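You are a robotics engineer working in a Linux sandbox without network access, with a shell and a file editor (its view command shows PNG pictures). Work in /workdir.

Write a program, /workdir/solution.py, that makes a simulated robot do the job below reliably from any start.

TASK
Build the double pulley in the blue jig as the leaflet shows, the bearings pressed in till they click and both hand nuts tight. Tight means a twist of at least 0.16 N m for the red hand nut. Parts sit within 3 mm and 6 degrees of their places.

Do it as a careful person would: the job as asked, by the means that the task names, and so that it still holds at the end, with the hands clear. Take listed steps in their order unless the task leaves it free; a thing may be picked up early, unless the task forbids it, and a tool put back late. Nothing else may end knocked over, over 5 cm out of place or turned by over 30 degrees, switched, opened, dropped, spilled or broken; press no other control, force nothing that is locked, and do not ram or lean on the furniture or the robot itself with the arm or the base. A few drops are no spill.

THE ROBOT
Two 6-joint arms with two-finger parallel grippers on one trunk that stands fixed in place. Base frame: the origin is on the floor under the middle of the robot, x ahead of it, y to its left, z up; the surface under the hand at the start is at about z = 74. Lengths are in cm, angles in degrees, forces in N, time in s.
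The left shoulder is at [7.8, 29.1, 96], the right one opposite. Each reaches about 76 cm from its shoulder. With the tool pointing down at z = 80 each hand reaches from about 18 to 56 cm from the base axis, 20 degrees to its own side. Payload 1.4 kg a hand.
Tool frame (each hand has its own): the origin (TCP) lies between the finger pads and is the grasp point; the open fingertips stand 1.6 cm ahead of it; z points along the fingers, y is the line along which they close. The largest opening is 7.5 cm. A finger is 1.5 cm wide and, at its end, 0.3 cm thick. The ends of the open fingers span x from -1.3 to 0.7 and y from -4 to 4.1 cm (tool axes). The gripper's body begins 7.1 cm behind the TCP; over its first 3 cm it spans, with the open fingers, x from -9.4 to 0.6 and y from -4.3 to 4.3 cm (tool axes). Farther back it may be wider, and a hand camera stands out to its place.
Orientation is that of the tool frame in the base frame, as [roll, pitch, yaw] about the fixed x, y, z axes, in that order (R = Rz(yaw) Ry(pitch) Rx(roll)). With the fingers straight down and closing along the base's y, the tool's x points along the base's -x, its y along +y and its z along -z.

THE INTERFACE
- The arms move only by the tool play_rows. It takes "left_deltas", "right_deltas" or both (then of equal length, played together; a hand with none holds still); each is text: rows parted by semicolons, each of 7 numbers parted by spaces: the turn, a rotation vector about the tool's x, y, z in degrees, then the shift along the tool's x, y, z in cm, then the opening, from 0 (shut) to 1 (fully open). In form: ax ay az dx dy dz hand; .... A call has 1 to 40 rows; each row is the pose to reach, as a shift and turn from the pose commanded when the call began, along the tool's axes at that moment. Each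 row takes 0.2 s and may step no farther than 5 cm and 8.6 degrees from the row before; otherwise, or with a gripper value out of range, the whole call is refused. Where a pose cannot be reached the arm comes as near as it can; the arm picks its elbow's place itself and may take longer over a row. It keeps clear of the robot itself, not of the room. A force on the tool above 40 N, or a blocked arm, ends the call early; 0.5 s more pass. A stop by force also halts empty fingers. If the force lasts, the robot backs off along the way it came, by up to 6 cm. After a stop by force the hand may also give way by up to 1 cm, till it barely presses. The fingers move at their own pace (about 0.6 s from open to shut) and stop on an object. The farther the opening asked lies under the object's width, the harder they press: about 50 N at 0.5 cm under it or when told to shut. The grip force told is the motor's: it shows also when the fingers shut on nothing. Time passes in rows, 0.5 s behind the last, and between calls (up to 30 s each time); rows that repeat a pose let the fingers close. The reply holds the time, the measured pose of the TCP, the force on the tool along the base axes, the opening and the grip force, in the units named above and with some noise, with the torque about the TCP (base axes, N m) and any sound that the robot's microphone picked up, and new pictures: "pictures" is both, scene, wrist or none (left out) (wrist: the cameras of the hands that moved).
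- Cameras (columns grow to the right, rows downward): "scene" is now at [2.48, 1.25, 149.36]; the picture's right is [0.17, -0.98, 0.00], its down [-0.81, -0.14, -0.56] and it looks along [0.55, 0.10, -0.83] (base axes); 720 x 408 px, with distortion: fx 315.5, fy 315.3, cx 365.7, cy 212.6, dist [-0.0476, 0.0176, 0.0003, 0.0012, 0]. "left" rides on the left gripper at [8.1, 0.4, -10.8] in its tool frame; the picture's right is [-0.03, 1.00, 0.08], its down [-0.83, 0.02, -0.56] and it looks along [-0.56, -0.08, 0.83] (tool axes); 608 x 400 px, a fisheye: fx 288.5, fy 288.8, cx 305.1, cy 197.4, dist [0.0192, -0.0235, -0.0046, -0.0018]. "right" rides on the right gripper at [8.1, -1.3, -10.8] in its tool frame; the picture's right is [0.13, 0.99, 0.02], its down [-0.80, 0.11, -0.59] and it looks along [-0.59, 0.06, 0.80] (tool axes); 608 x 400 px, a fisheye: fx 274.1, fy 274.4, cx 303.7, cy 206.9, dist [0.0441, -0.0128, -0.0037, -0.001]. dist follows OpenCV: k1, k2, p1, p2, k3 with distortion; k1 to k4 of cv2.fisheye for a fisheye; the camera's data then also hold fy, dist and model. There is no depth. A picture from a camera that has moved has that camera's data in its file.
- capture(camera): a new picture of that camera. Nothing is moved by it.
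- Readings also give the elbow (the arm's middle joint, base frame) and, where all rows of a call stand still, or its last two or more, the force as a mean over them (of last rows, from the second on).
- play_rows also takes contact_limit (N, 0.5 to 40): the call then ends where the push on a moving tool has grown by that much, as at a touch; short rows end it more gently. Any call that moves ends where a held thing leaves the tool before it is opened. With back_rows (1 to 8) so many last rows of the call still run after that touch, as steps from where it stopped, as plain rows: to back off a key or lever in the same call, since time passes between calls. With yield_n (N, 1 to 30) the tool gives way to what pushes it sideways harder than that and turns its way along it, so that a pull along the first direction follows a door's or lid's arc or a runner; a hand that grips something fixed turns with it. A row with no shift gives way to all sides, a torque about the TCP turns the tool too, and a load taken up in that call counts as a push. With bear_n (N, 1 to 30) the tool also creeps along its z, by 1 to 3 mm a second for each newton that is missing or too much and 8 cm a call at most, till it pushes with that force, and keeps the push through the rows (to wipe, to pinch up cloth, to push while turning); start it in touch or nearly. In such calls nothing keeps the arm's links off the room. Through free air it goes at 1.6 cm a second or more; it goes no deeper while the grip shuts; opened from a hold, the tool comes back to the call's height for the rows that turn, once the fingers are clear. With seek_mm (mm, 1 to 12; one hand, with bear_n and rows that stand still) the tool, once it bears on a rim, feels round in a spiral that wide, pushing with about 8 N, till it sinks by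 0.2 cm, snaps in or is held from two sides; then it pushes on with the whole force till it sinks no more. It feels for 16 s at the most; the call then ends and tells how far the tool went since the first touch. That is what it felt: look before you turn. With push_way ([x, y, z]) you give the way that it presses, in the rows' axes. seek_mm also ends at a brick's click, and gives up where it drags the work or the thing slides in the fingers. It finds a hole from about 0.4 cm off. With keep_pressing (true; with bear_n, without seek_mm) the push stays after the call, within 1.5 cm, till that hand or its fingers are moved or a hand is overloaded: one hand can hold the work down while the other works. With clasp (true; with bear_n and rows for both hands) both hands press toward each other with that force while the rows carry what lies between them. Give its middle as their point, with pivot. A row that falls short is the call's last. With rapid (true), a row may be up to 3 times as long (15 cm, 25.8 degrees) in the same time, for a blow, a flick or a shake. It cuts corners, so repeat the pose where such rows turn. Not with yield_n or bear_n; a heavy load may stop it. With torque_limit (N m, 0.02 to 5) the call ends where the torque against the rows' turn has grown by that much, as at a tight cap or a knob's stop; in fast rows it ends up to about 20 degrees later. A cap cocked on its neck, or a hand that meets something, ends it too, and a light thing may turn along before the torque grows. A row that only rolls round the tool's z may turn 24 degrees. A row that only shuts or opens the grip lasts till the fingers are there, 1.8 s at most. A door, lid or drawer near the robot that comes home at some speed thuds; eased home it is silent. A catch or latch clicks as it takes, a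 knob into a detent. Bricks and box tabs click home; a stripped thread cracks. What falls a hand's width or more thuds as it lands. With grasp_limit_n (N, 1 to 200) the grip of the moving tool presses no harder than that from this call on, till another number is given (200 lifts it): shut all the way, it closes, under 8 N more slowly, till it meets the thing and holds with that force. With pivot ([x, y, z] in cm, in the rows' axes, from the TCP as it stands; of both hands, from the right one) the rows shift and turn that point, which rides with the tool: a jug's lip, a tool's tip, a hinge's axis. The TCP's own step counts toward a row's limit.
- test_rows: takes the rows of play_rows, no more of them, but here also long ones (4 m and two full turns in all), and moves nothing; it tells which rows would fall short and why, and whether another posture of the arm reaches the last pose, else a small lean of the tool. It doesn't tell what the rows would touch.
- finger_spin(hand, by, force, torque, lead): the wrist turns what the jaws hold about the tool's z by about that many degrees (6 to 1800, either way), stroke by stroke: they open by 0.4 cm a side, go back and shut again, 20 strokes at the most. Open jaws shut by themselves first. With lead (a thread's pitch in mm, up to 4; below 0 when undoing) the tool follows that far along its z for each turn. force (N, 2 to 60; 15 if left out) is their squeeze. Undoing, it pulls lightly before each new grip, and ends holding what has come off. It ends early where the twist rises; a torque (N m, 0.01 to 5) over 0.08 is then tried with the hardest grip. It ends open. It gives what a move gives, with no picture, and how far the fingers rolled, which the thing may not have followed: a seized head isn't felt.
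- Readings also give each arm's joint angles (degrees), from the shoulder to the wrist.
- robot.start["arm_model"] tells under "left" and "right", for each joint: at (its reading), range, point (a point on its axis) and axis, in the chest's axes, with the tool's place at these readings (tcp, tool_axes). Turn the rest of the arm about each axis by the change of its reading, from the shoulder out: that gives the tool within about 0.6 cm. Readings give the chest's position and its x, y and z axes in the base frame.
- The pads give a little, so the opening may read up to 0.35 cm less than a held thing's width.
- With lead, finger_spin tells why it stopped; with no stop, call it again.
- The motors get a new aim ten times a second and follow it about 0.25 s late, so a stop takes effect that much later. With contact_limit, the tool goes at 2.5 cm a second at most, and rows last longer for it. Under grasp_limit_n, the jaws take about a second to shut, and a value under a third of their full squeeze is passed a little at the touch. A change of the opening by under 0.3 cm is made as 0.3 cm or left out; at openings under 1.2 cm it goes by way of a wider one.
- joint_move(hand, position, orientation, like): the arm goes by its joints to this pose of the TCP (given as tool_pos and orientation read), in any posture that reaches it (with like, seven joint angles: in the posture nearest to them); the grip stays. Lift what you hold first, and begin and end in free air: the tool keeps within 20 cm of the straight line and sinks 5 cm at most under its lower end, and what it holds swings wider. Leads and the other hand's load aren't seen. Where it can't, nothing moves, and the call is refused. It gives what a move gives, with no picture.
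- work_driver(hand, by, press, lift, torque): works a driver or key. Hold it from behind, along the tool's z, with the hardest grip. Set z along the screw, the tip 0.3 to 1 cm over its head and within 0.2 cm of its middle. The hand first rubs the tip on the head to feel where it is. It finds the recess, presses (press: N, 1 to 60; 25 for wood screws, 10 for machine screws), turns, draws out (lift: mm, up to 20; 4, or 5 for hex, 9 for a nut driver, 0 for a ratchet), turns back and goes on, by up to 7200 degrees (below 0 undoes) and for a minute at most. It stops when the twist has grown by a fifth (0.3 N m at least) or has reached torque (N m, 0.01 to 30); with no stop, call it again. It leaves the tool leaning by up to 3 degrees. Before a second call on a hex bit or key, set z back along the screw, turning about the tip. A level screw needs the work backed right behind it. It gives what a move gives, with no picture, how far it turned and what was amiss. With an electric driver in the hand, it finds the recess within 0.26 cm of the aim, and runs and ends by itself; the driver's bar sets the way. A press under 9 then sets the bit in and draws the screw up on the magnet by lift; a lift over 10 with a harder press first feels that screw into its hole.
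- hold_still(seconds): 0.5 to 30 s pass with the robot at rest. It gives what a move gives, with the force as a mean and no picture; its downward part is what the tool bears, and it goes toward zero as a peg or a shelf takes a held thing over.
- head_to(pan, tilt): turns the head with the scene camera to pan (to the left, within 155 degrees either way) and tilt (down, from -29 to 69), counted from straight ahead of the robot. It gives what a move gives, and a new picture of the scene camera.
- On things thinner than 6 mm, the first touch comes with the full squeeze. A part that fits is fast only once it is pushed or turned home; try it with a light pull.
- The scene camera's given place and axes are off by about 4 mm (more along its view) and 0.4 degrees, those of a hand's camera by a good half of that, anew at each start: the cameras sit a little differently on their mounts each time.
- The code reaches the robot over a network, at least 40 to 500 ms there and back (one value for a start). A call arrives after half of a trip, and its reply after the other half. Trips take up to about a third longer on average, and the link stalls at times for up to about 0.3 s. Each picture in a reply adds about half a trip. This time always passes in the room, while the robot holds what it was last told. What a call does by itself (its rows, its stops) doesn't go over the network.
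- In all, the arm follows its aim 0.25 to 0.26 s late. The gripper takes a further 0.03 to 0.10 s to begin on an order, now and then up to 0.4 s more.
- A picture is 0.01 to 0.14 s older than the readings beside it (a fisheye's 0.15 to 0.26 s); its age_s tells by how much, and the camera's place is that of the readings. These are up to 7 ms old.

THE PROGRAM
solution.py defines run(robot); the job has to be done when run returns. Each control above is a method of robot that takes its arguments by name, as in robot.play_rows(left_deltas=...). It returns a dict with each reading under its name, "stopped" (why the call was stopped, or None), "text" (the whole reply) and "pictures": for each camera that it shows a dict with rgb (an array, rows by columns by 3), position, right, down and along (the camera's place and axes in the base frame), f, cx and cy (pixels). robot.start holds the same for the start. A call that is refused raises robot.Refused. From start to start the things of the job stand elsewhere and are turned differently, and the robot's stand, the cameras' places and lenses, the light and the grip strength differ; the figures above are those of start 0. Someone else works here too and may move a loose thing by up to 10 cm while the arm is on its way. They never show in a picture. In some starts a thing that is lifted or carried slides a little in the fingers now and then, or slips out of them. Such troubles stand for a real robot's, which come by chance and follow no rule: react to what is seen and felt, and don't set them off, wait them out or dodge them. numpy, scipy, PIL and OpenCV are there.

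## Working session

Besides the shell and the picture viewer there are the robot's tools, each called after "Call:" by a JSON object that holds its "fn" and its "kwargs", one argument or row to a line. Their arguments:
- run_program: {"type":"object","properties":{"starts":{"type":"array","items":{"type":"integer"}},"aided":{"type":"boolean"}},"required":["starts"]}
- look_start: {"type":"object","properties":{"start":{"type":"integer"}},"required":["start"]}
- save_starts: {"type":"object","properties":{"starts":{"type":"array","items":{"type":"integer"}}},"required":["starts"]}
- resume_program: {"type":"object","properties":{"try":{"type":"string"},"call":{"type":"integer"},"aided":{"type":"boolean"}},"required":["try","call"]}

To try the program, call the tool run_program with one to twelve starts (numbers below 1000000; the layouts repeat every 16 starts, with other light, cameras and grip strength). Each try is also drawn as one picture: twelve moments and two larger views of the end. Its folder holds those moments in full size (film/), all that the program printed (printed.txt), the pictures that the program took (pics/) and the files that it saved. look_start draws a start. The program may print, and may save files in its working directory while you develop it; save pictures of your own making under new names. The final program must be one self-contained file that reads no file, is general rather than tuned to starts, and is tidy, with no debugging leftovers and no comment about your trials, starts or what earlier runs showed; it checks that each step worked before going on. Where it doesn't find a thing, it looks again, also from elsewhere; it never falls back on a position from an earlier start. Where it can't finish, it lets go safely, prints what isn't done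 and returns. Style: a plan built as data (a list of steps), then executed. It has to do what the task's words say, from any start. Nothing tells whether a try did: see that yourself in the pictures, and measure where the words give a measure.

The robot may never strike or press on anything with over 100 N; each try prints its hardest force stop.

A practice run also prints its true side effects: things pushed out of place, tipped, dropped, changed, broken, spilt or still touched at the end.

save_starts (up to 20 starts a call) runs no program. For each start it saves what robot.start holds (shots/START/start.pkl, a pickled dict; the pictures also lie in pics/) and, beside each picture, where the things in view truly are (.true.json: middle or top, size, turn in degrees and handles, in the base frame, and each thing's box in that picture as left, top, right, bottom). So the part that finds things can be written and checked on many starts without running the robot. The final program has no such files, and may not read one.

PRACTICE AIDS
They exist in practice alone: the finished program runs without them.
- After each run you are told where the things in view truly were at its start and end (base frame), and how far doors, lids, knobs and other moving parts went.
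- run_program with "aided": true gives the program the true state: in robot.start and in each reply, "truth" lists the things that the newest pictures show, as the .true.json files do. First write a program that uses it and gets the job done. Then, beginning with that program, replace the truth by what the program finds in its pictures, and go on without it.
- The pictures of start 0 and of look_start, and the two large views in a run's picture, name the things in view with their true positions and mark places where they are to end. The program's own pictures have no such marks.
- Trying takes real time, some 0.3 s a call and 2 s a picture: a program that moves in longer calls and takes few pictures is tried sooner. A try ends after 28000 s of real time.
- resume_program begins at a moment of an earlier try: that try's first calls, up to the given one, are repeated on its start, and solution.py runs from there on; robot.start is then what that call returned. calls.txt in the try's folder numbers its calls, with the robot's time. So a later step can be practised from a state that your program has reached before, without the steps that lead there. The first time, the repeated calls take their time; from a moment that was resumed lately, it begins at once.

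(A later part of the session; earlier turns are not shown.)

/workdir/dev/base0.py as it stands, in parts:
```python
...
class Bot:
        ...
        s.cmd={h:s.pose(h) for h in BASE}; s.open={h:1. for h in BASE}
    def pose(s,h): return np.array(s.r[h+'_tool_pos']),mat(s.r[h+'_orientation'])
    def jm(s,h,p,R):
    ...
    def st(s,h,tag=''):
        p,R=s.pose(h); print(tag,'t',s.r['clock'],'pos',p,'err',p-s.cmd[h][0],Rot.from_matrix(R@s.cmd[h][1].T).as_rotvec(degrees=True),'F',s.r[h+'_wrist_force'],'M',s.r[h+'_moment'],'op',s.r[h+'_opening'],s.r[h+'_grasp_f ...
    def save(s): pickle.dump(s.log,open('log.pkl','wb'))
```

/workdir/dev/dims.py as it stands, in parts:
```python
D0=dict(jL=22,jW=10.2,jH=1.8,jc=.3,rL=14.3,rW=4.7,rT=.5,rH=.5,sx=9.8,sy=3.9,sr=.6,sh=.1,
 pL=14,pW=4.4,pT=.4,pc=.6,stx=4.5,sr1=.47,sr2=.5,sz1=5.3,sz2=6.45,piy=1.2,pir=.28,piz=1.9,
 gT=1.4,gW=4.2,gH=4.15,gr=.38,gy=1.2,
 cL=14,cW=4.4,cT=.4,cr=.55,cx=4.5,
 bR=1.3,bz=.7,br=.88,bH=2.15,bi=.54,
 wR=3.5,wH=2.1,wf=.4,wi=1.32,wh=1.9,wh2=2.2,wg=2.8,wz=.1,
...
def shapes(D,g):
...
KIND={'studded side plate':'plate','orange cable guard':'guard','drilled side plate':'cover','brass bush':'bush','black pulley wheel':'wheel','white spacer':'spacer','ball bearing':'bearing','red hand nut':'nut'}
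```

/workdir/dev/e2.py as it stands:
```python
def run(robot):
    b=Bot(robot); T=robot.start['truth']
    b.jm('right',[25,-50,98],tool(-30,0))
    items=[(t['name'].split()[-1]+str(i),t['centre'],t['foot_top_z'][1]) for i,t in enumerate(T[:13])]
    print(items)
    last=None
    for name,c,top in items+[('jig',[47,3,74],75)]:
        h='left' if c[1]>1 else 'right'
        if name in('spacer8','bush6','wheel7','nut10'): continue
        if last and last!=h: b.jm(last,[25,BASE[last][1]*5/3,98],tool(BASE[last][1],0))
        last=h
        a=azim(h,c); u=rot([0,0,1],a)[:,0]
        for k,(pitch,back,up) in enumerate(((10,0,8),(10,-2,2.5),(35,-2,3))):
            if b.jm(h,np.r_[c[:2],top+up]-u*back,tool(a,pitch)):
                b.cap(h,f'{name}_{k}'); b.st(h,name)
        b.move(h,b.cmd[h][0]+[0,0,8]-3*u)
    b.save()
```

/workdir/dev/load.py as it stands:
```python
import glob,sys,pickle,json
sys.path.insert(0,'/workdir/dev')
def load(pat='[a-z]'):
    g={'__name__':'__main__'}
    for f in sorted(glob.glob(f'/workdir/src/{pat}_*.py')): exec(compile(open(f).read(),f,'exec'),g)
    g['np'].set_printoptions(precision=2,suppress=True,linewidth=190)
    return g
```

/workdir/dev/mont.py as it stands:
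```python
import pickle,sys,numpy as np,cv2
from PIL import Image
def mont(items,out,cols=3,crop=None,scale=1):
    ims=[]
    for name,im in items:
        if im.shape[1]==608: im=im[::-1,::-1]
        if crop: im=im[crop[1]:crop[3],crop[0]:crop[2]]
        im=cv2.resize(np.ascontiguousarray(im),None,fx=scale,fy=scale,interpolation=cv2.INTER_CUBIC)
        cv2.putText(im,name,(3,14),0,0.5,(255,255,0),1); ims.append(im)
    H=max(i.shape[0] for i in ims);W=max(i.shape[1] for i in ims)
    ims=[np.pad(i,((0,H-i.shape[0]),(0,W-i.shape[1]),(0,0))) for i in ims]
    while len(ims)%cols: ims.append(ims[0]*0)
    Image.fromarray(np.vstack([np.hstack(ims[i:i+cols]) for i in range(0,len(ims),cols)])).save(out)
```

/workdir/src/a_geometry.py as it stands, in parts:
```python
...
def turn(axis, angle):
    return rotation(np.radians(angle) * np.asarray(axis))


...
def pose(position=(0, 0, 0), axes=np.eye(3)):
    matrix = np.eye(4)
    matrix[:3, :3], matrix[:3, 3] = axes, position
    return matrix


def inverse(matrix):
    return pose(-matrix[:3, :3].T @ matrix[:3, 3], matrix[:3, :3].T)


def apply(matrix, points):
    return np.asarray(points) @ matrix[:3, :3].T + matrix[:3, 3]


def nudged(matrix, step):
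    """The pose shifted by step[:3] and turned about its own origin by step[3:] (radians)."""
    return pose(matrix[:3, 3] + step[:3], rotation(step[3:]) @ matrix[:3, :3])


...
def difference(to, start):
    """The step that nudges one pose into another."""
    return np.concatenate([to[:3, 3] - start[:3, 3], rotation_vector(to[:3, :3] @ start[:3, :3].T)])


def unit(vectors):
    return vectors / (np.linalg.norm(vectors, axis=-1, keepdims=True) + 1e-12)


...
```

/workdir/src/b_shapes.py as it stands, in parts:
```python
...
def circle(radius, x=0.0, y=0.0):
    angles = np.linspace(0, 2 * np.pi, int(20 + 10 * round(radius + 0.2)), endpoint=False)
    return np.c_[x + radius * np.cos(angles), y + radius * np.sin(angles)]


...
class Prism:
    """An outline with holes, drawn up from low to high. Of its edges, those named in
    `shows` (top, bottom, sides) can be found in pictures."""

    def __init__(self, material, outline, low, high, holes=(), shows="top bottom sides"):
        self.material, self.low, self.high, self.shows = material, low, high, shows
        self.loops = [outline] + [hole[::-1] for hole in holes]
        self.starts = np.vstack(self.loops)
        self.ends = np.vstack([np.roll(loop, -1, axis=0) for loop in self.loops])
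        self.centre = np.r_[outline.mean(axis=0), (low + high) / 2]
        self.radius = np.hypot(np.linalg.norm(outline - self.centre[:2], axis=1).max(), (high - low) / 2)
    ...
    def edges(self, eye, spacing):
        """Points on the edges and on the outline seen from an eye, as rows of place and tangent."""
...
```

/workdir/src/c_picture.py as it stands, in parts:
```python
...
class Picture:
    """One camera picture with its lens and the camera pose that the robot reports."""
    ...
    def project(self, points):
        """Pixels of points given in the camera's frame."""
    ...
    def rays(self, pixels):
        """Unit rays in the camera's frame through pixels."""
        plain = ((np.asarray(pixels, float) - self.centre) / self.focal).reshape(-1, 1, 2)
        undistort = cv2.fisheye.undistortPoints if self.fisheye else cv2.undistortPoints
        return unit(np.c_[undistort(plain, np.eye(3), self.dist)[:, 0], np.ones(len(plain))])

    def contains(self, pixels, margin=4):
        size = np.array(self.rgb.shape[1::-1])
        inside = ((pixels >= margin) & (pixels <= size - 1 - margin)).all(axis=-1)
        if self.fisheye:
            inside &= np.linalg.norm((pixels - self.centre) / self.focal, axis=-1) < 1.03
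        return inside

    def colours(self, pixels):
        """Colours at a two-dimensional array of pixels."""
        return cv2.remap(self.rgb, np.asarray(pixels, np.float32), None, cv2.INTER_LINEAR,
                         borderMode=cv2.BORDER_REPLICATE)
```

View /workdir/dev/v0.png

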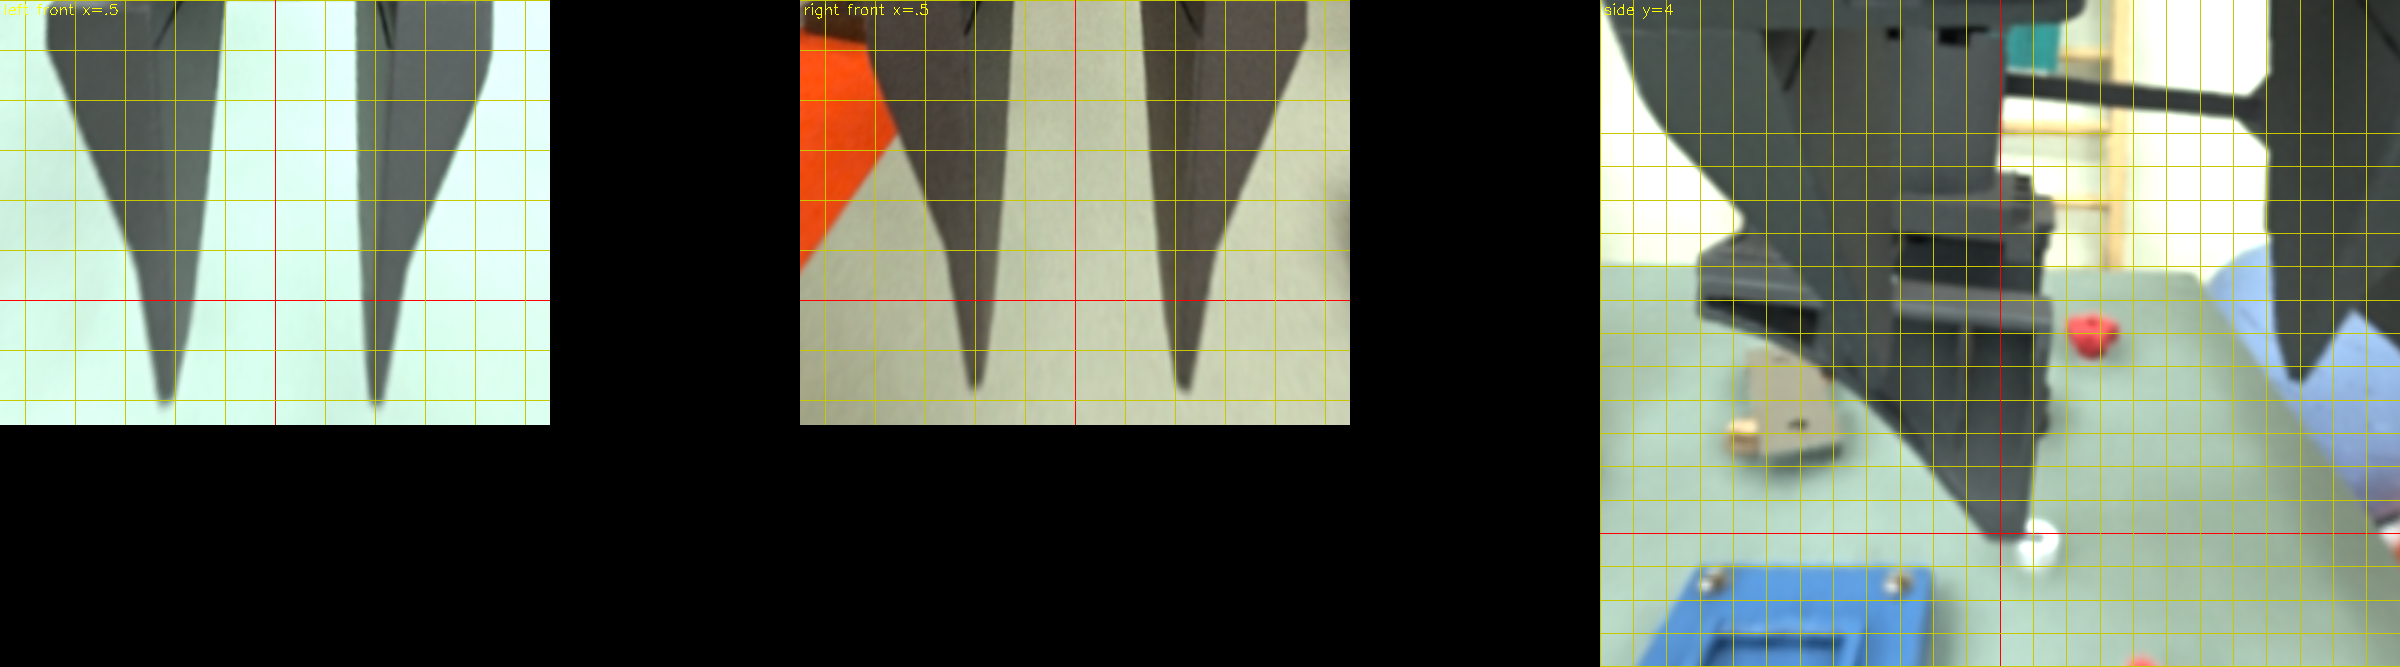

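```bash
cd /workdir && cat > src/d_tracking.py <<'E'
# --------------------------------------------------------------------------------------
# Fitting a shape to the edges in a picture. Poses here are in the camera's frame, and
# lengths are those of the shapes, that is, true lengths divided by the parts' scale.
# --------------------------------------------------------------------------------------

TINTS = np.array([[.31, .36, .33], [.17, .32, .51], [.33, .34, .33], [.55, .29, .16],
                  [.47, .40, .13], [.32, .34, .34], [.62, .19, .19], [.33, .34, .33]])
SHADES = np.array([0, 0, np.nan, 0, np.nan, -1, 0, 1])


def gripper_solids(hand, opening, scale):
    """The fingers and the body of a gripper at a pose, as (prisms, pose) that hide things."""
    hand = pose(hand[:3, 3] / scale, hand[:3, :3])
    fronts = [Prism(BLACK, np.array([[-7, -20], [7, -20], [7, -5.8], [-7, -5.8]]) / scale, -9.4, 0.7)]
    pads = []
    for side in (1, -1):
        outline = (FINGER_FRONT + [opening / 2, 0]) * [side, 1] / scale
        fronts.append(Prism(BLACK, outline[::side], -0.5 / scale, 0.65 / scale))
        faces = sorted(side * (opening / 2 + np.array([0.05, 0.3])) / scale)
        pads.append(Prism(BLACK, FINGER_PAD[:, ::-1] / scale, *faces))
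    return [(fronts, hand @ pose(axes=np.c_[Y, Z, X])), (pads, hand @ pose(axes=np.c_[Z, X, Y]))]


def cast(solids, rays):
    """What rays from the camera meet first: distance, index of the solid, material, normal."""
    distance, owner = np.full(len(rays), np.inf), np.full(len(rays), -1)
    material, normal = np.full(len(rays), TABLE), np.zeros((len(rays), 3))
    middle = unit(rays.mean(axis=0))
    spread = np.arccos(np.clip((rays @ middle).min(), -1, 1))
    for index, (prisms, place) in enumerate(solids):
        eye, local, axis = inverse(place)[:3, 3], rays @ place[:3, :3], middle @ place[:3, :3]
        for prism in prisms:
            away = np.linalg.norm(prism.centre - eye)
            aside = np.arccos(np.clip((prism.centre - eye) @ axis / away, -1, 1))
            if away > prism.radius and aside > spread + np.arcsin(prism.radius / away):
                continue
            reach, facing = prism.cast(eye, local)
            nearer = reach < distance
            distance[nearer], owner[nearer] = reach[nearer], index
            material[nearer], normal[nearer] = prism.material, facing[nearer] @ place[:3, :3].T
    return distance, owner, material, normal


class Outline:
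    """The edge points of a shape that should show in a picture."""

    def __init__(self, picture, prisms, place, others):
        self.picture = picture
        eye = inverse(place)[:3, 3]
        spacing = 2.0 * np.linalg.norm(eye) / picture.focal[0]
        rows = np.vstack([prism.edges(eye, max(spacing, prism.radius / 30)) for prism in prisms])
        points = apply(place, rows[:, :3])
        pixels = picture.project(points)
        slopes = np.stack([picture.project(points + 1e-3 * axis) - pixels for axis in (X, Y, Z)], axis=-1) / 1e-3
        normals = unit(np.einsum("nij,nj->ni", slopes, rows[:, 3:] @ place[:3, :3].T))[:, ::-1] * [1, -1]
        keep = np.flatnonzero(picture.contains(pixels) & (points[:, 2] > 1))
        self.count = len(keep)
        if not self.count:
            return
        flanks = [picture.rays(pixels[keep] + side * 1.3 * normals[keep]) for side in (-1, 1)]
        hits = cast([(prisms, place), *others], np.vstack([*flanks, unit(points[keep])]))
        distance, owner, material, facing = (np.stack(np.split(values, 3)) for values in hits)
        ahead = np.linalg.norm(points[keep], axis=1) - distance
        shown = (ahead[2] < 0.05) & (ahead[:2] < np.where(owner[:2] == 0, 12 * spacing, 0.1)).all(axis=0)
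        flush = (facing[0] * facing[1]).sum(axis=1) > 0.9
        shown &= (material[0] != material[1]) | ~flush
        keep = keep[shown]
        self.count, self.points, self.pixels, self.normals = len(keep), rows[keep, :3], pixels[keep], normals[keep]
        levers = (points - place[:3, 3])[keep, None]
        self.slopes = np.concatenate([slopes[keep], np.cross(levers, slopes[keep])], axis=-1)
        before, after = material[:2, shown]
        self.tint = TINTS[after] - TINTS[before]
        self.tinted = np.linalg.norm(self.tint, axis=1) > 0.12
        self.shade = np.sign(np.nan_to_num(SHADES[after] - SHADES[before]))
        self.floor = np.where(np.isnan(SHADES[after] + SHADES[before]), 0.3, 0.1)
        self.floor[~self.tinted & (self.shade == 0)] = 0.6
        self.best = np.where(self.floor == 0.6, 0.6, 1.0)

    def fitness(self, before, after, which=slice(None)):
        """How well pairs of colours across the edge points suit the materials there, 0 to 1."""
        def tints(colours):
            return colours / (colours.sum(axis=-1, keepdims=True) + 30)
        tint = self.tint[which]
        by_tint = ((tints(after) - tints(before)) * tint).sum(axis=-1) / (0.3 * (tint ** 2).sum(axis=1) + 1e-6)
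        by_shade = (after - before).sum(axis=-1) * self.shade[which] > 0
        return np.clip(np.where(self.tinted[which], by_tint, by_shade), self.floor[which], 1)

    def scores(self, steps, span):
        """How well the picture agrees with each of many steps of the pose."""
        which = np.unique(np.linspace(0, self.count - 1, 90).astype(int))
        pixels = self.pixels[which] + (steps @ self.slopes[which].reshape(-1, 6).T).reshape(len(steps), -1, 2)
        before, after = (self.picture.colours(pixels + side * span * self.normals[which]) for side in (-1, 1))
        contrast = np.sqrt(((after - before) ** 2).sum(axis=-1))
        return (self.fitness(before, after, which) * contrast / (contrast + 30)).mean(axis=1)

    def search(self, covariance):
        """The step of the pose, within its uncertainty, that roughly lays it on the picture's edges."""
        root = np.linalg.cholesky(covariance)
        _, spread, axes = np.linalg.svd(self.slopes.reshape(-1, 6) @ root, full_matrices=False)
        spread, root = spread / np.sqrt(self.count) + 1e-9, root @ axes.T
        random = np.random.default_rng(0)
        count = int(np.clip(30 * np.prod(np.maximum(1, spread)), 200, 5000))
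        trials = np.vstack([np.zeros(6), random.normal(size=(count, 6)) * np.minimum(1.3, spread)])
        for span, stride, kept in ((2.5, 2.0, 25), (2.0, 1.2, 12), (1.5, 0.6, 5), (1.2, 0.3, 3), (1.2, 0, 1)):
            merit = 60 * self.scores(trials @ root.T, span) - (trials ** 2).sum(axis=1) / 2
            best = trials[np.argsort(-merit)[:kept]]
            scatter = random.normal(size=(24 * kept, 6)) * np.minimum(stride / spread, np.minimum(0.5, spread))
            trials = np.vstack([best, np.repeat(best, 24, axis=0) + scatter])
        return root @ best[0]

    def candidates(self):
        """Edges in the picture near each edge point: their offsets along its normal and strengths."""
        offsets = np.arange(-5.5, 5.6, 0.5)[:, None, None]
        along = self.normals[:, ::-1] * [1, -1]
        profile = np.mean([self.picture.colours(self.pixels + offsets * self.normals + shift * along)
                           for shift in (-0.8, 0, 0.8)], axis=0)
        contrast = np.linalg.norm(profile[2:] - profile[:-2], axis=-1)
        left, peak, right = contrast[1:-3], contrast[2:-2], contrast[3:-1]
        is_peak = (peak > left) & (peak >= right)
        places = offsets[3:-3, :, 0] + is_peak * 0.25 * (right - left) / np.maximum(2 * peak - left - right, 1e-6)
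        return places, is_peak * self.fitness(profile[:-6], profile[6:]) * peak ** 2 / (peak ** 2 + 9.0 ** 2)

    def fit(self, mean, covariance):
        """The likeliest step of the pose, and each edge point's offset and weight."""
        places, strengths = self.candidates()
        self.rows = np.einsum("ni,nij->nj", self.normals, self.slopes)
        prior, step = np.linalg.inv(covariance), np.zeros(6)
        for width in (1.4, 1.2, 1.0, 0.8, 0.7, 0.7, 0.7):
            shares = strengths * np.exp(-0.5 * ((places - self.rows @ step) / width) ** 2)
            weights = shares.sum(axis=0)
            offsets = (shares * places).sum(axis=0) / (weights + 1e-9)
            weighted = self.rows.T * weights / 0.6 ** 2
            step = np.linalg.solve(prior + weighted @ self.rows, prior @ mean + weighted @ offsets)
        return step, offsets, weights


@dataclass
class Sighting:
    """A shape found in a picture: rows @ (step from `place`) = values, to a noise of one."""
    place: np.ndarray
    rows: np.ndarray
    values: np.ndarray
    quality: float
    surprise: float
    count: int


def sight(picture, prisms, expected, covariance, others):
    """Look for a shape near its expected pose. None if too little of it is in view."""
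    covariance = covariance + np.diag([0.02] * 3 + [0.002] * 3) ** 2
    place = expected
    for stage in ("search", "fit", "measure"):
        outline = Outline(picture, prisms, place, others)
        if outline.count < 14:
            return None
        if stage == "search":
            step = outline.search(covariance)
        else:
            step, offsets, weights = outline.fit(difference(expected, place), covariance)
        place = nudged(place, step)
    # Blur and shading shift and swell a whole outline a little, which says nothing of the pose.
    swell = (unit(outline.pixels - outline.pixels.mean(axis=0)) * outline.normals).sum(axis=1)
    errors = np.c_[0.2 * outline.normals, 0.15 * swell]
    noise = 0.55 * max(1.0, np.sqrt(weights.sum() / 80))
    system = np.c_[errors, outline.rows, offsets - outline.rows @ step] * np.sqrt(weights)[:, None] / noise
    triangle = np.linalg.qr(np.vstack([system, np.eye(3, 10)]), mode="r")
    moved = difference(place, expected)
    return Sighting(place, triangle[3:9, 3:9], triangle[3:9, 9], weights.sum() / outline.best.sum(),
                    np.sqrt(moved @ np.linalg.solve(covariance, moved)), outline.count)


E
cat > src/b_tail.txt <<'E'
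E
rm src/b_tail.txt
cat > src/b_sizes.py <<'E'
# A finger in the tool's axes: seen from the front (outward from its pad, z) and its pad (x, z).
FINGER_FRONT = np.array([[0.0, 1.62], [0.1, -1.0], [0.35, -6.0], [2.5, -6.0], [2.5, -5.0], [0.8, -1.0], [0.3, 1.62]])
FINGER_PAD = np.array([[0.65, 1.62], [0.65, -6.0], [-9.4, -6.0], [-9.4, -4.6], [-6.0, -3.7], [-3.5, -2.0],
                       [-2.0, -0.6], [-0.5, 1.62]])


E
cat > dev/ba.py <<'E'
# offline bundle adjustment of dims
import sys; sys.path.insert(0,'/workdir/dev')
from load import *; g=load('[abcd]'); globals().update(g)
from dims import *
from mont import mont
import os
def tool_of(r,h): return pose(r[h+'_tool_pos'],Rotation.from_euler('xyz',r[h+'_orientation'],degrees=True).as_matrix())
def rel(C,T,s): M=inverse(C)@T; M[:3,3]/=s; return M
def jac(f,n,eps=1e-5):
    M=f(np.zeros(n)); return np.array([difference(f(e*eps),M)/eps for e in np.eye(n)]).T
class View:
    def __init__(s,name,r):
        s.name=name; s.r=r; s.h,d=list(r['pictures'].items())[0]; s.p=Picture(d); s.C=s.p.reported; s.raw=d['rgb']; s.seen={}
        if s.h!='scene': s.K=inverse(s.C)@tool_of(r,s.h); s.op=r[s.h+'_opening']
def solids(v,W,S,skip):
    o=[(S[k],rel(v.C,T,W['s'])) for i,(k,T) in enumerate(W['things']) if i!=skip]
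    return o+(gripper_solids(v.K,v.op,W['s']) if v.h!='scene' else [])
def register(v,W,S,sig,extra=.1):
    piv=v.C@v.K if v.h!='scene' else v.C; K=inverse(piv)@v.C; x=np.zeros(6); P=np.diag(sig)**2; v.seen={}
    order=['nut','wheel','guard','jig','bush','bearing','spacer','plate','cover']
    for i in sorted(range(len(W['things'])),key=lambda i:order.index(W['things'][i][0])):
        k,T=W['things'][i]; f=lambda e:rel(nudged(piv,x+e)@K,T,W['s']); M=f(0); J=jac(f,6)
        Jo=jac(lambda e:rel(v.C,nudged(T,e),W['s']),6); Q=Jo@np.diag([extra,extra,extra,0,0,extra/5])**2@Jo.T
        m=sight(v.p,S[k],M,J@P@J.T+Q,solids(v,W,S,i))
        if m is None: continue
        v.seen[i]=(m.quality,m.surprise,m.count)
        if m.quality<.35 or m.surprise>5 or m.count<30: continue
        H=m.rows@J; G=P@H.T@np.linalg.inv(H@P@H.T+np.eye(6)+m.rows@Q@m.rows.T); x=x+G@(m.values-m.rows@difference(M,m.place)); P=P-G@H@P; v.C=nudged(piv,x)@K
def overlay(v,W,S,sc=2):
    im=cv2.resize(v.raw,None,fx=sc,fy=sc,interpolation=cv2.INTER_CUBIC)
    for i,(k,T) in enumerate(W['things']):
        o=Outline(v.p,S[k],rel(v.C,T,W['s']),solids(v,W,S,i))
        if o.count:
            for u in o.pixels: cv2.circle(im,tuple(int(a) for a in ((u+.5)*sc-.5)*16),10,(255,255,0),-1,cv2.LINE_AA,4)
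    return im
def world(truth,jig,s):
    z=np.mean([t['foot_top_z'][0] for t in truth[:13] if 'drilled' not in t['name']])
    th=[(KIND[t['name']],pose([*t['centre'][:2],t['foot_top_z'][0] if 'drilled' in t['name'] else z],turn(Z,t['yaw']))) for t in truth[:13]]
    return dict(s=s,things=th+[('jig',pose([*jig[:2],z],turn(Z,jig[2])))],ref=[T.copy() for k,T in th],z=z)
E
cat > dev/ba1.py <<'E'
exec(open('/workdir/dev/ba.py').read())
import time
L=pickle.load(open('runs/007_start6/log.pkl','rb'))
W=world(L[1][1]['truth'],(46.3,4.8,90.5),.972)
V=[View(n,r) for n,r,c in pickle.load(open('runs/006_start6/log.pkl','rb'))]
S=shapes(D0,g); out=[]
for v in V:
    if v.name in('plate0_1','guard1_1','jig_0','nut12_1'):
        t=time.time();register(v,W,S,[.6]*3+[.045]*3); print(v.name,time.time()-t,{W['things'][i][0]+str(i):np.array(a) for i,a in v.seen.items()}); out.append((v.name,overlay(v,W,S)[::-1,::-1][250:,200:1150]))
mont(out,'dev/v0.png',cols=2)
E
python3 dev/ba1.py
```

```text
plate0_1 0.15050721168518066 {'bush3': array([ 0.68,  2.26, 86.  ]), 'bearing9': array([ 0.61,  4.39, 21.  ]), 'plate0': array([  0.69,   4.98, 347.  ])}
guard1_1 0.3553168773651123 {'nut12': array([  0.77,   2.54, 108.  ]), 'wheel4': array([  0.65,   2.65, 376.  ]), 'wheel7': array([ 0.76,  0.8 , 91.  ]), 'guard1': array([  0.77,   2.69, 183.  ]), 'jig13': array([  0.51,   3.36, 433.  ]), 'bush3': array([  0.62,   1.85, 108.  ]), 'bush6': array([  0.66,   1.81, 121.  ]), 'bearing11': array([ 0.65,  0.87, 82.  ]), 'spacer5': array([ 0.67,  0.4 , 19.  ]), 'spacer8': array([ 0.78,  1.07, 37.  ]), 'plate0': array([ 0.79,  0.26, 31.  ]), 'cover2': array([  0.6 ,   0.91, 126.  ])}
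nut12_1 0.2391364574432373 {'nut12': array([  0.62,   3.09, 217.  ]), 'jig13': array([  0.39,   3.93, 444.  ]), 'bush3': array([ 0.72,  2.58, 33.  ]), 'bush6': array([ 0.77,  1.68, 43.  ]), 'bearing11': array([ 0.65,  0.8 , 89.  ]), 'spacer5': array([ 0.6 ,  1.36, 52.  ]), 'spacer8': array([ 0.76,  2.49, 59.  ])}
jig_0 0.22188925743103027 {'nut10': array([ 0.74,  2.78, 80.  ]), 'nut12': array([ 0.72,  1.12, 98.  ]), 'wheel7': array([  0.8 ,   1.32, 224.  ]), 'jig13': array([  0.4 ,   2.26, 392.  ]), 'bearing9': array([ 0.55,  4.99, 97.  ]), 'spacer8': array([ 0.88,  0.74, 65.  ]), 'cover2': array([ 0.52,  0.34, 30.  ])}
```

View /workdir/dev/v0.png

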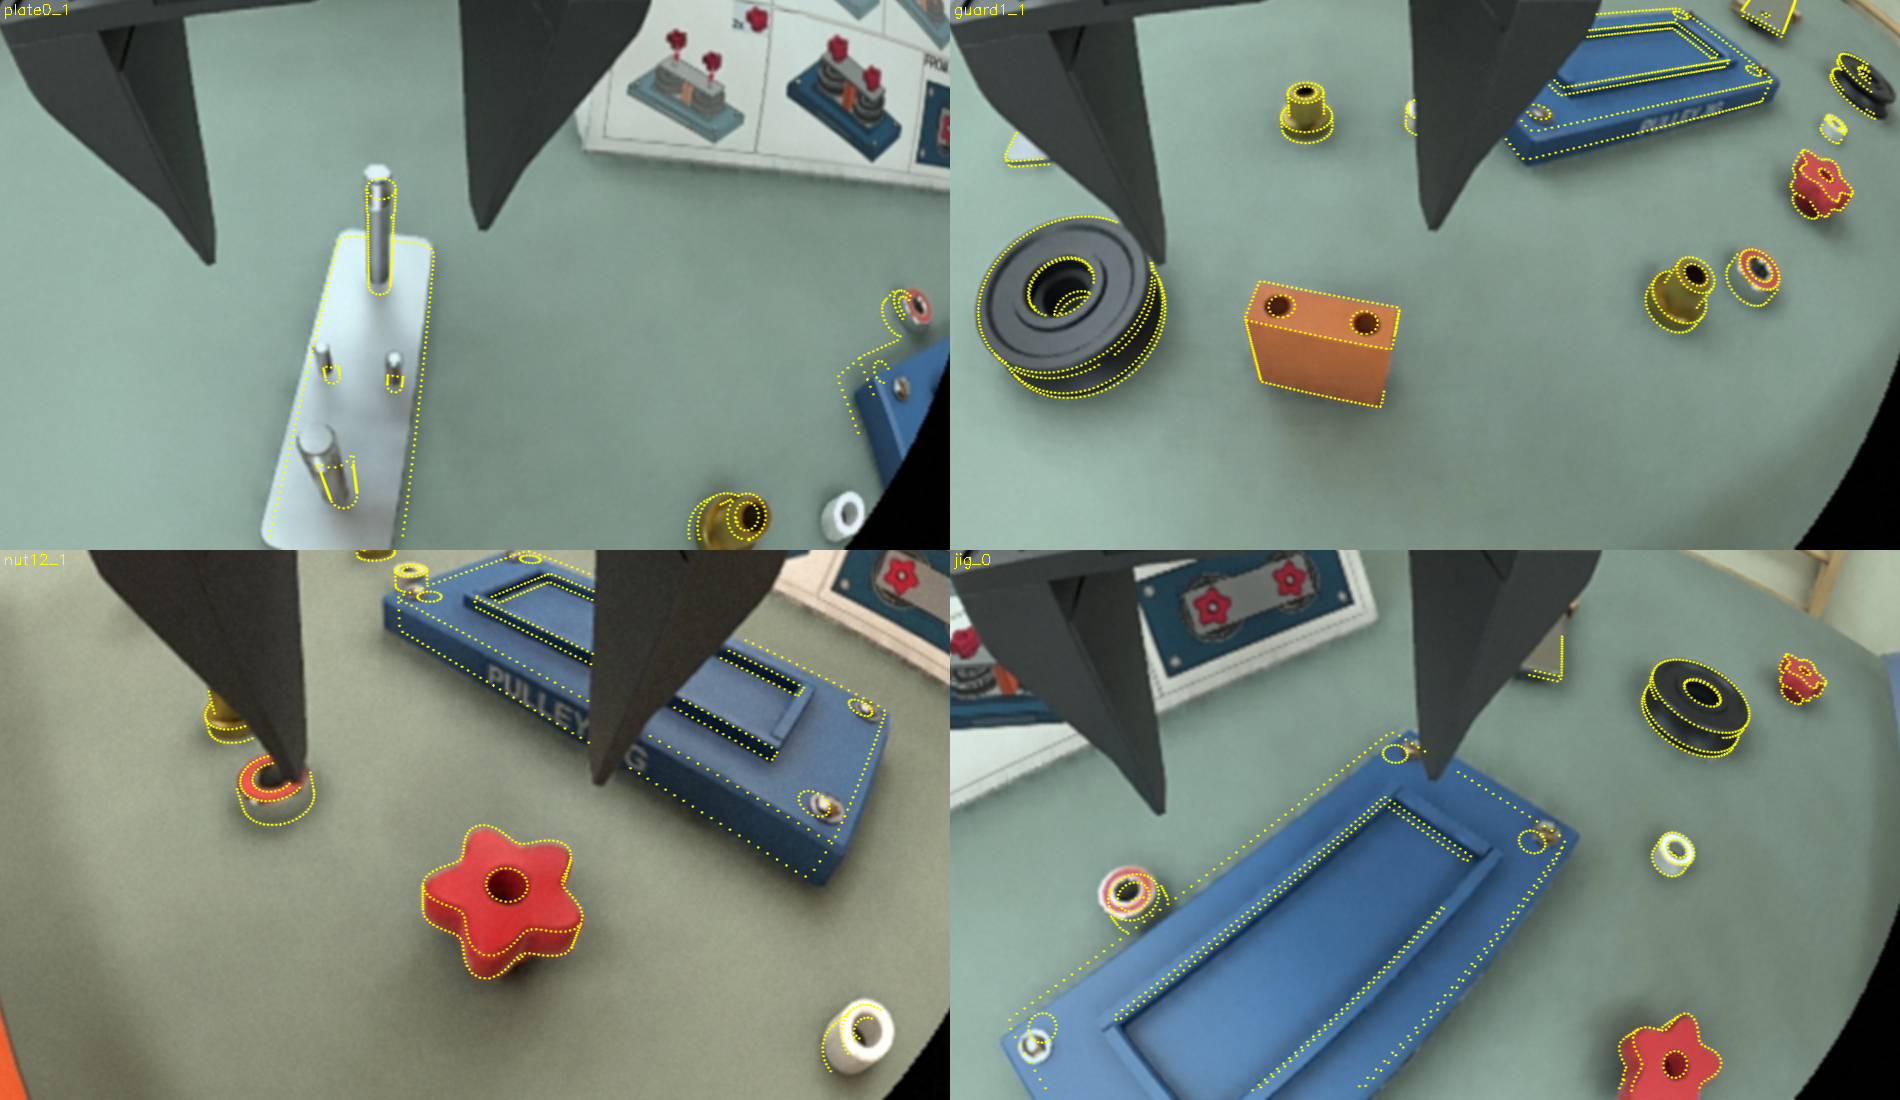

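```bash
cd /workdir && python3 - <<'E'
s=open('src/d_tracking.py').read()
s=s.replace("flush = (facing[0] * facing[1]).sum(axis=1) > 0.9","flush = ((facing[0] * facing[1]).sum(axis=1) > 0.9) & (ahead[:2].min(axis=0) > -1.5)")
open('src/d_tracking.py','w').write(s)
E
cat >> dev/ba.py <<'E'
def identify(prisms,Q):
    best=np.full(len(Q),1e9); ids=np.zeros((len(Q),4))
    for k,p in enumerate(prisms):
        e=p.ends-p.starts; d=Q[:,None,:2]-p.starts; t=np.clip((d*e).sum(-1)/(e*e).sum(-1),0,1); dist=np.linalg.norm(d-t[...,None]*e,axis=-1); j=dist.argmin(1); i=np.arange(len(Q))
        zf=(Q[:,2]-p.low)/(p.high-p.low); dd=dist[i,j]+np.abs(zf-np.clip(zf,0,1)); m=dd<best; best[m]=dd[m]; ids[m]=np.c_[j*0+k,j,t[i,j],zf][m]
    return ids
def locate(prisms,ids):
    Q=np.zeros((len(ids),3))
    for k,p in enumerate(prisms):
        m=ids[:,0]==k; j=ids[m,1].astype(int); Q[m]=np.c_[p.starts[j]+ids[m,2:3]*(p.ends-p.starts)[j],p.low+ids[m,3]*(p.high-p.low)]
    return Q
def bundle(V,W,D,Dp,width,sigd=.15,free=None,sigo=.03):
    keys=list(D); S=shapes(D,g); SD={}
    for a,k in enumerate(keys):
        S2=shapes({**D,k:D[k]+1e-5},g)
        for kind in S:
            if any(p.low!=q.low or p.high!=q.high or (p.starts!=q.starts).any() for p,q in zip(S[kind],S2[kind])): SD.setdefault(kind,[]).append((a,S2[kind]))
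    nd=len(keys); no=6*len(W['things']); N=nd+no+6*len(V); H=np.zeros((N,N)); b=np.zeros(N); stats={}
    for vi,v in enumerate(V):
        for i,(k,T) in enumerate(W['things']):
            M=rel(v.C,T,W['s']); o=Outline(v.p,S[k],M,solids(v,W,S,i))
            if o.count<10: continue
            pl,st=o.candidates(); sh=st*np.exp(-.5*(pl/width)**2); w=sh.sum(0); off=(sh*pl).sum(0)/(w+1e-9)
            rows=np.einsum('ni,nij->nj',o.normals,o.slopes); ids=identify(S[k],o.points); Q=locate(S[k],ids)
            Jd=np.array([((locate(P,ids)-Q)@M[:3,:3].T*rows[:,:3]).sum(1)/1e-5 for a,P in SD[k]]).T
            J=np.c_[Jd,rows@jac(lambda e:rel(v.C,nudged(T,e),W['s']),6),rows@jac(lambda e:rel(nudged(v.C,e),T,W['s']),6)]
            ix=np.r_[[a for a,P in SD[k]],nd+6*i+np.arange(6),nd+no+6*vi+np.arange(6)]
            H[np.ix_(ix,ix)]+=J.T*w@J; b[ix]+=J.T*w@off; stats.setdefault(k,[]).append((w.sum()/o.best.sum(),np.sqrt((w*off**2).sum()/w.sum())))
    d=np.zeros(N); d[:nd]=[1/sigd**2 if free is None or k in free else 1e12 for k in keys]; b[:nd]+=d[:nd]*np.array([Dp[k]-D[k] for k in keys])
    for i,(k,T) in enumerate(W['things']):
        sg=np.array([sigo,sigo,.03 if k=='cover' else 1e-4,1e-5,1e-5,.01 if k in('plate','guard','cover','nut') else 1e-5])
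        if k=='jig': sg[[0,1,5]]=3
        if 'sig' in W and i in W['sig']: sg=np.array(W['sig'][i])
        sl=slice(nd+6*i,nd+6*i+6); d[sl]=1/sg**2; b[sl]+=difference(W['ref'][i],T)/sg**2
    d[nd+no:]=np.tile([25]*3+[1e4]*3,len(V)); Hi=np.linalg.inv(H+np.diag(d)); x=Hi@b
    for a,k in enumerate(keys): D[k]+=x[a]
    W['things']=[(k,nudged(T,x[nd+6*i:nd+6*i+6])) for i,(k,T) in enumerate(W['things'])]
    for vi,v in enumerate(V): sl=slice(nd+no+6*vi,nd+no+6*vi+6); v.C=nudged(v.C,x[sl]); v.cov=Hi[sl,sl]
    print(width,np.abs(x[:nd]).max().round(3),{k:np.mean(a,0).round(2).tolist() for k,a in stats.items()})
E
cat > dev/ba2.py <<'E'
exec(open('/workdir/dev/ba.py').read())
L=pickle.load(open('runs/007_start6/log.pkl','rb'))
W=world(L[1][1]['truth'],(45.95,4.75,90.5),.972)
V=[View(n,r) for n,r,c in pickle.load(open('runs/006_start6/log.pkl','rb'))+L if not n.startswith(('fing','other','small'))]
D={**D0,'jL':22.7,'sx':10.1}; Dp=dict(D)
S=shapes(D,g)
for v in V: register(v,W,S,[.6]*3+[.045]*3 if v.h!='scene' else [.5]*3+[.008]*3,.15)
def good(v): return sum(q>.55 and su<4 for q,su,c in v.seen.values())>=3
print(len(V),[v.name for v in V if not good(v)])
for w in (2.5,2.5,2,2,1.5,1.5,1.2,1): bundle([v for v in V if good(v)],W,D,Dp,w,.3)
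S=shapes(D,g)
for v in V: v.C=v.p.reported; register(v,W,S,[.6]*3+[.045]*3 if v.h!='scene' else [.5]*3+[.008]*3,.05)
print(len(V),[v.name for v in V if not good(v)])
for w in (1.5,1.2,1,1,.8,.8,.8,.8): bundle(V,W,D,Dp,w,.3)
print({k:round(float(v),3) for k,v in D.items()}); print(W['things'][-1]); print(np.array([difference(T,R) for (k,T),R in zip(W['things'],W['ref'])])[:,[0,1,5]].T)
pickle.dump((D,W,[(v.name,v.h,v.C,v.cov) for v in V]),open('dev/ba2.pkl','wb'))
S=shapes(D,g)
mont([(v.name,overlay(v,W,S)[::-1,::-1][250:,200:1150]) for v in V if v.name in('plate0_1','wheel4_2','jig_2','nut12_2')],'dev/v0.png',cols=2)
E
time python3 dev/ba2.py
```

```text
76 ['plate0_1', 'plate0_2', 'plate2_0', 'plate2_1', 'bush3_2', 'bearing9_2', 'rand', 'rand', 'rand', 'rand', 'rand']Traceback (most recent call last):
  File "/workdir/dev/ba2.py", line 10, in <module>
    for w in (2.5,2.5,2,2,1.5,1.5,1.2,1): bundle([v for v in V if good(v)],W,D,Dp,w,.3)
                                          ~~~~~~^^^^^^^^^^^^^^^^^^^^^^^^^^^^^^^^^^^^^^^
  File "<string>", line 73, in bundle
IndexError: list index out of range

real	0m22.081s
user	0m38.654s
sys	0m0.634s
```

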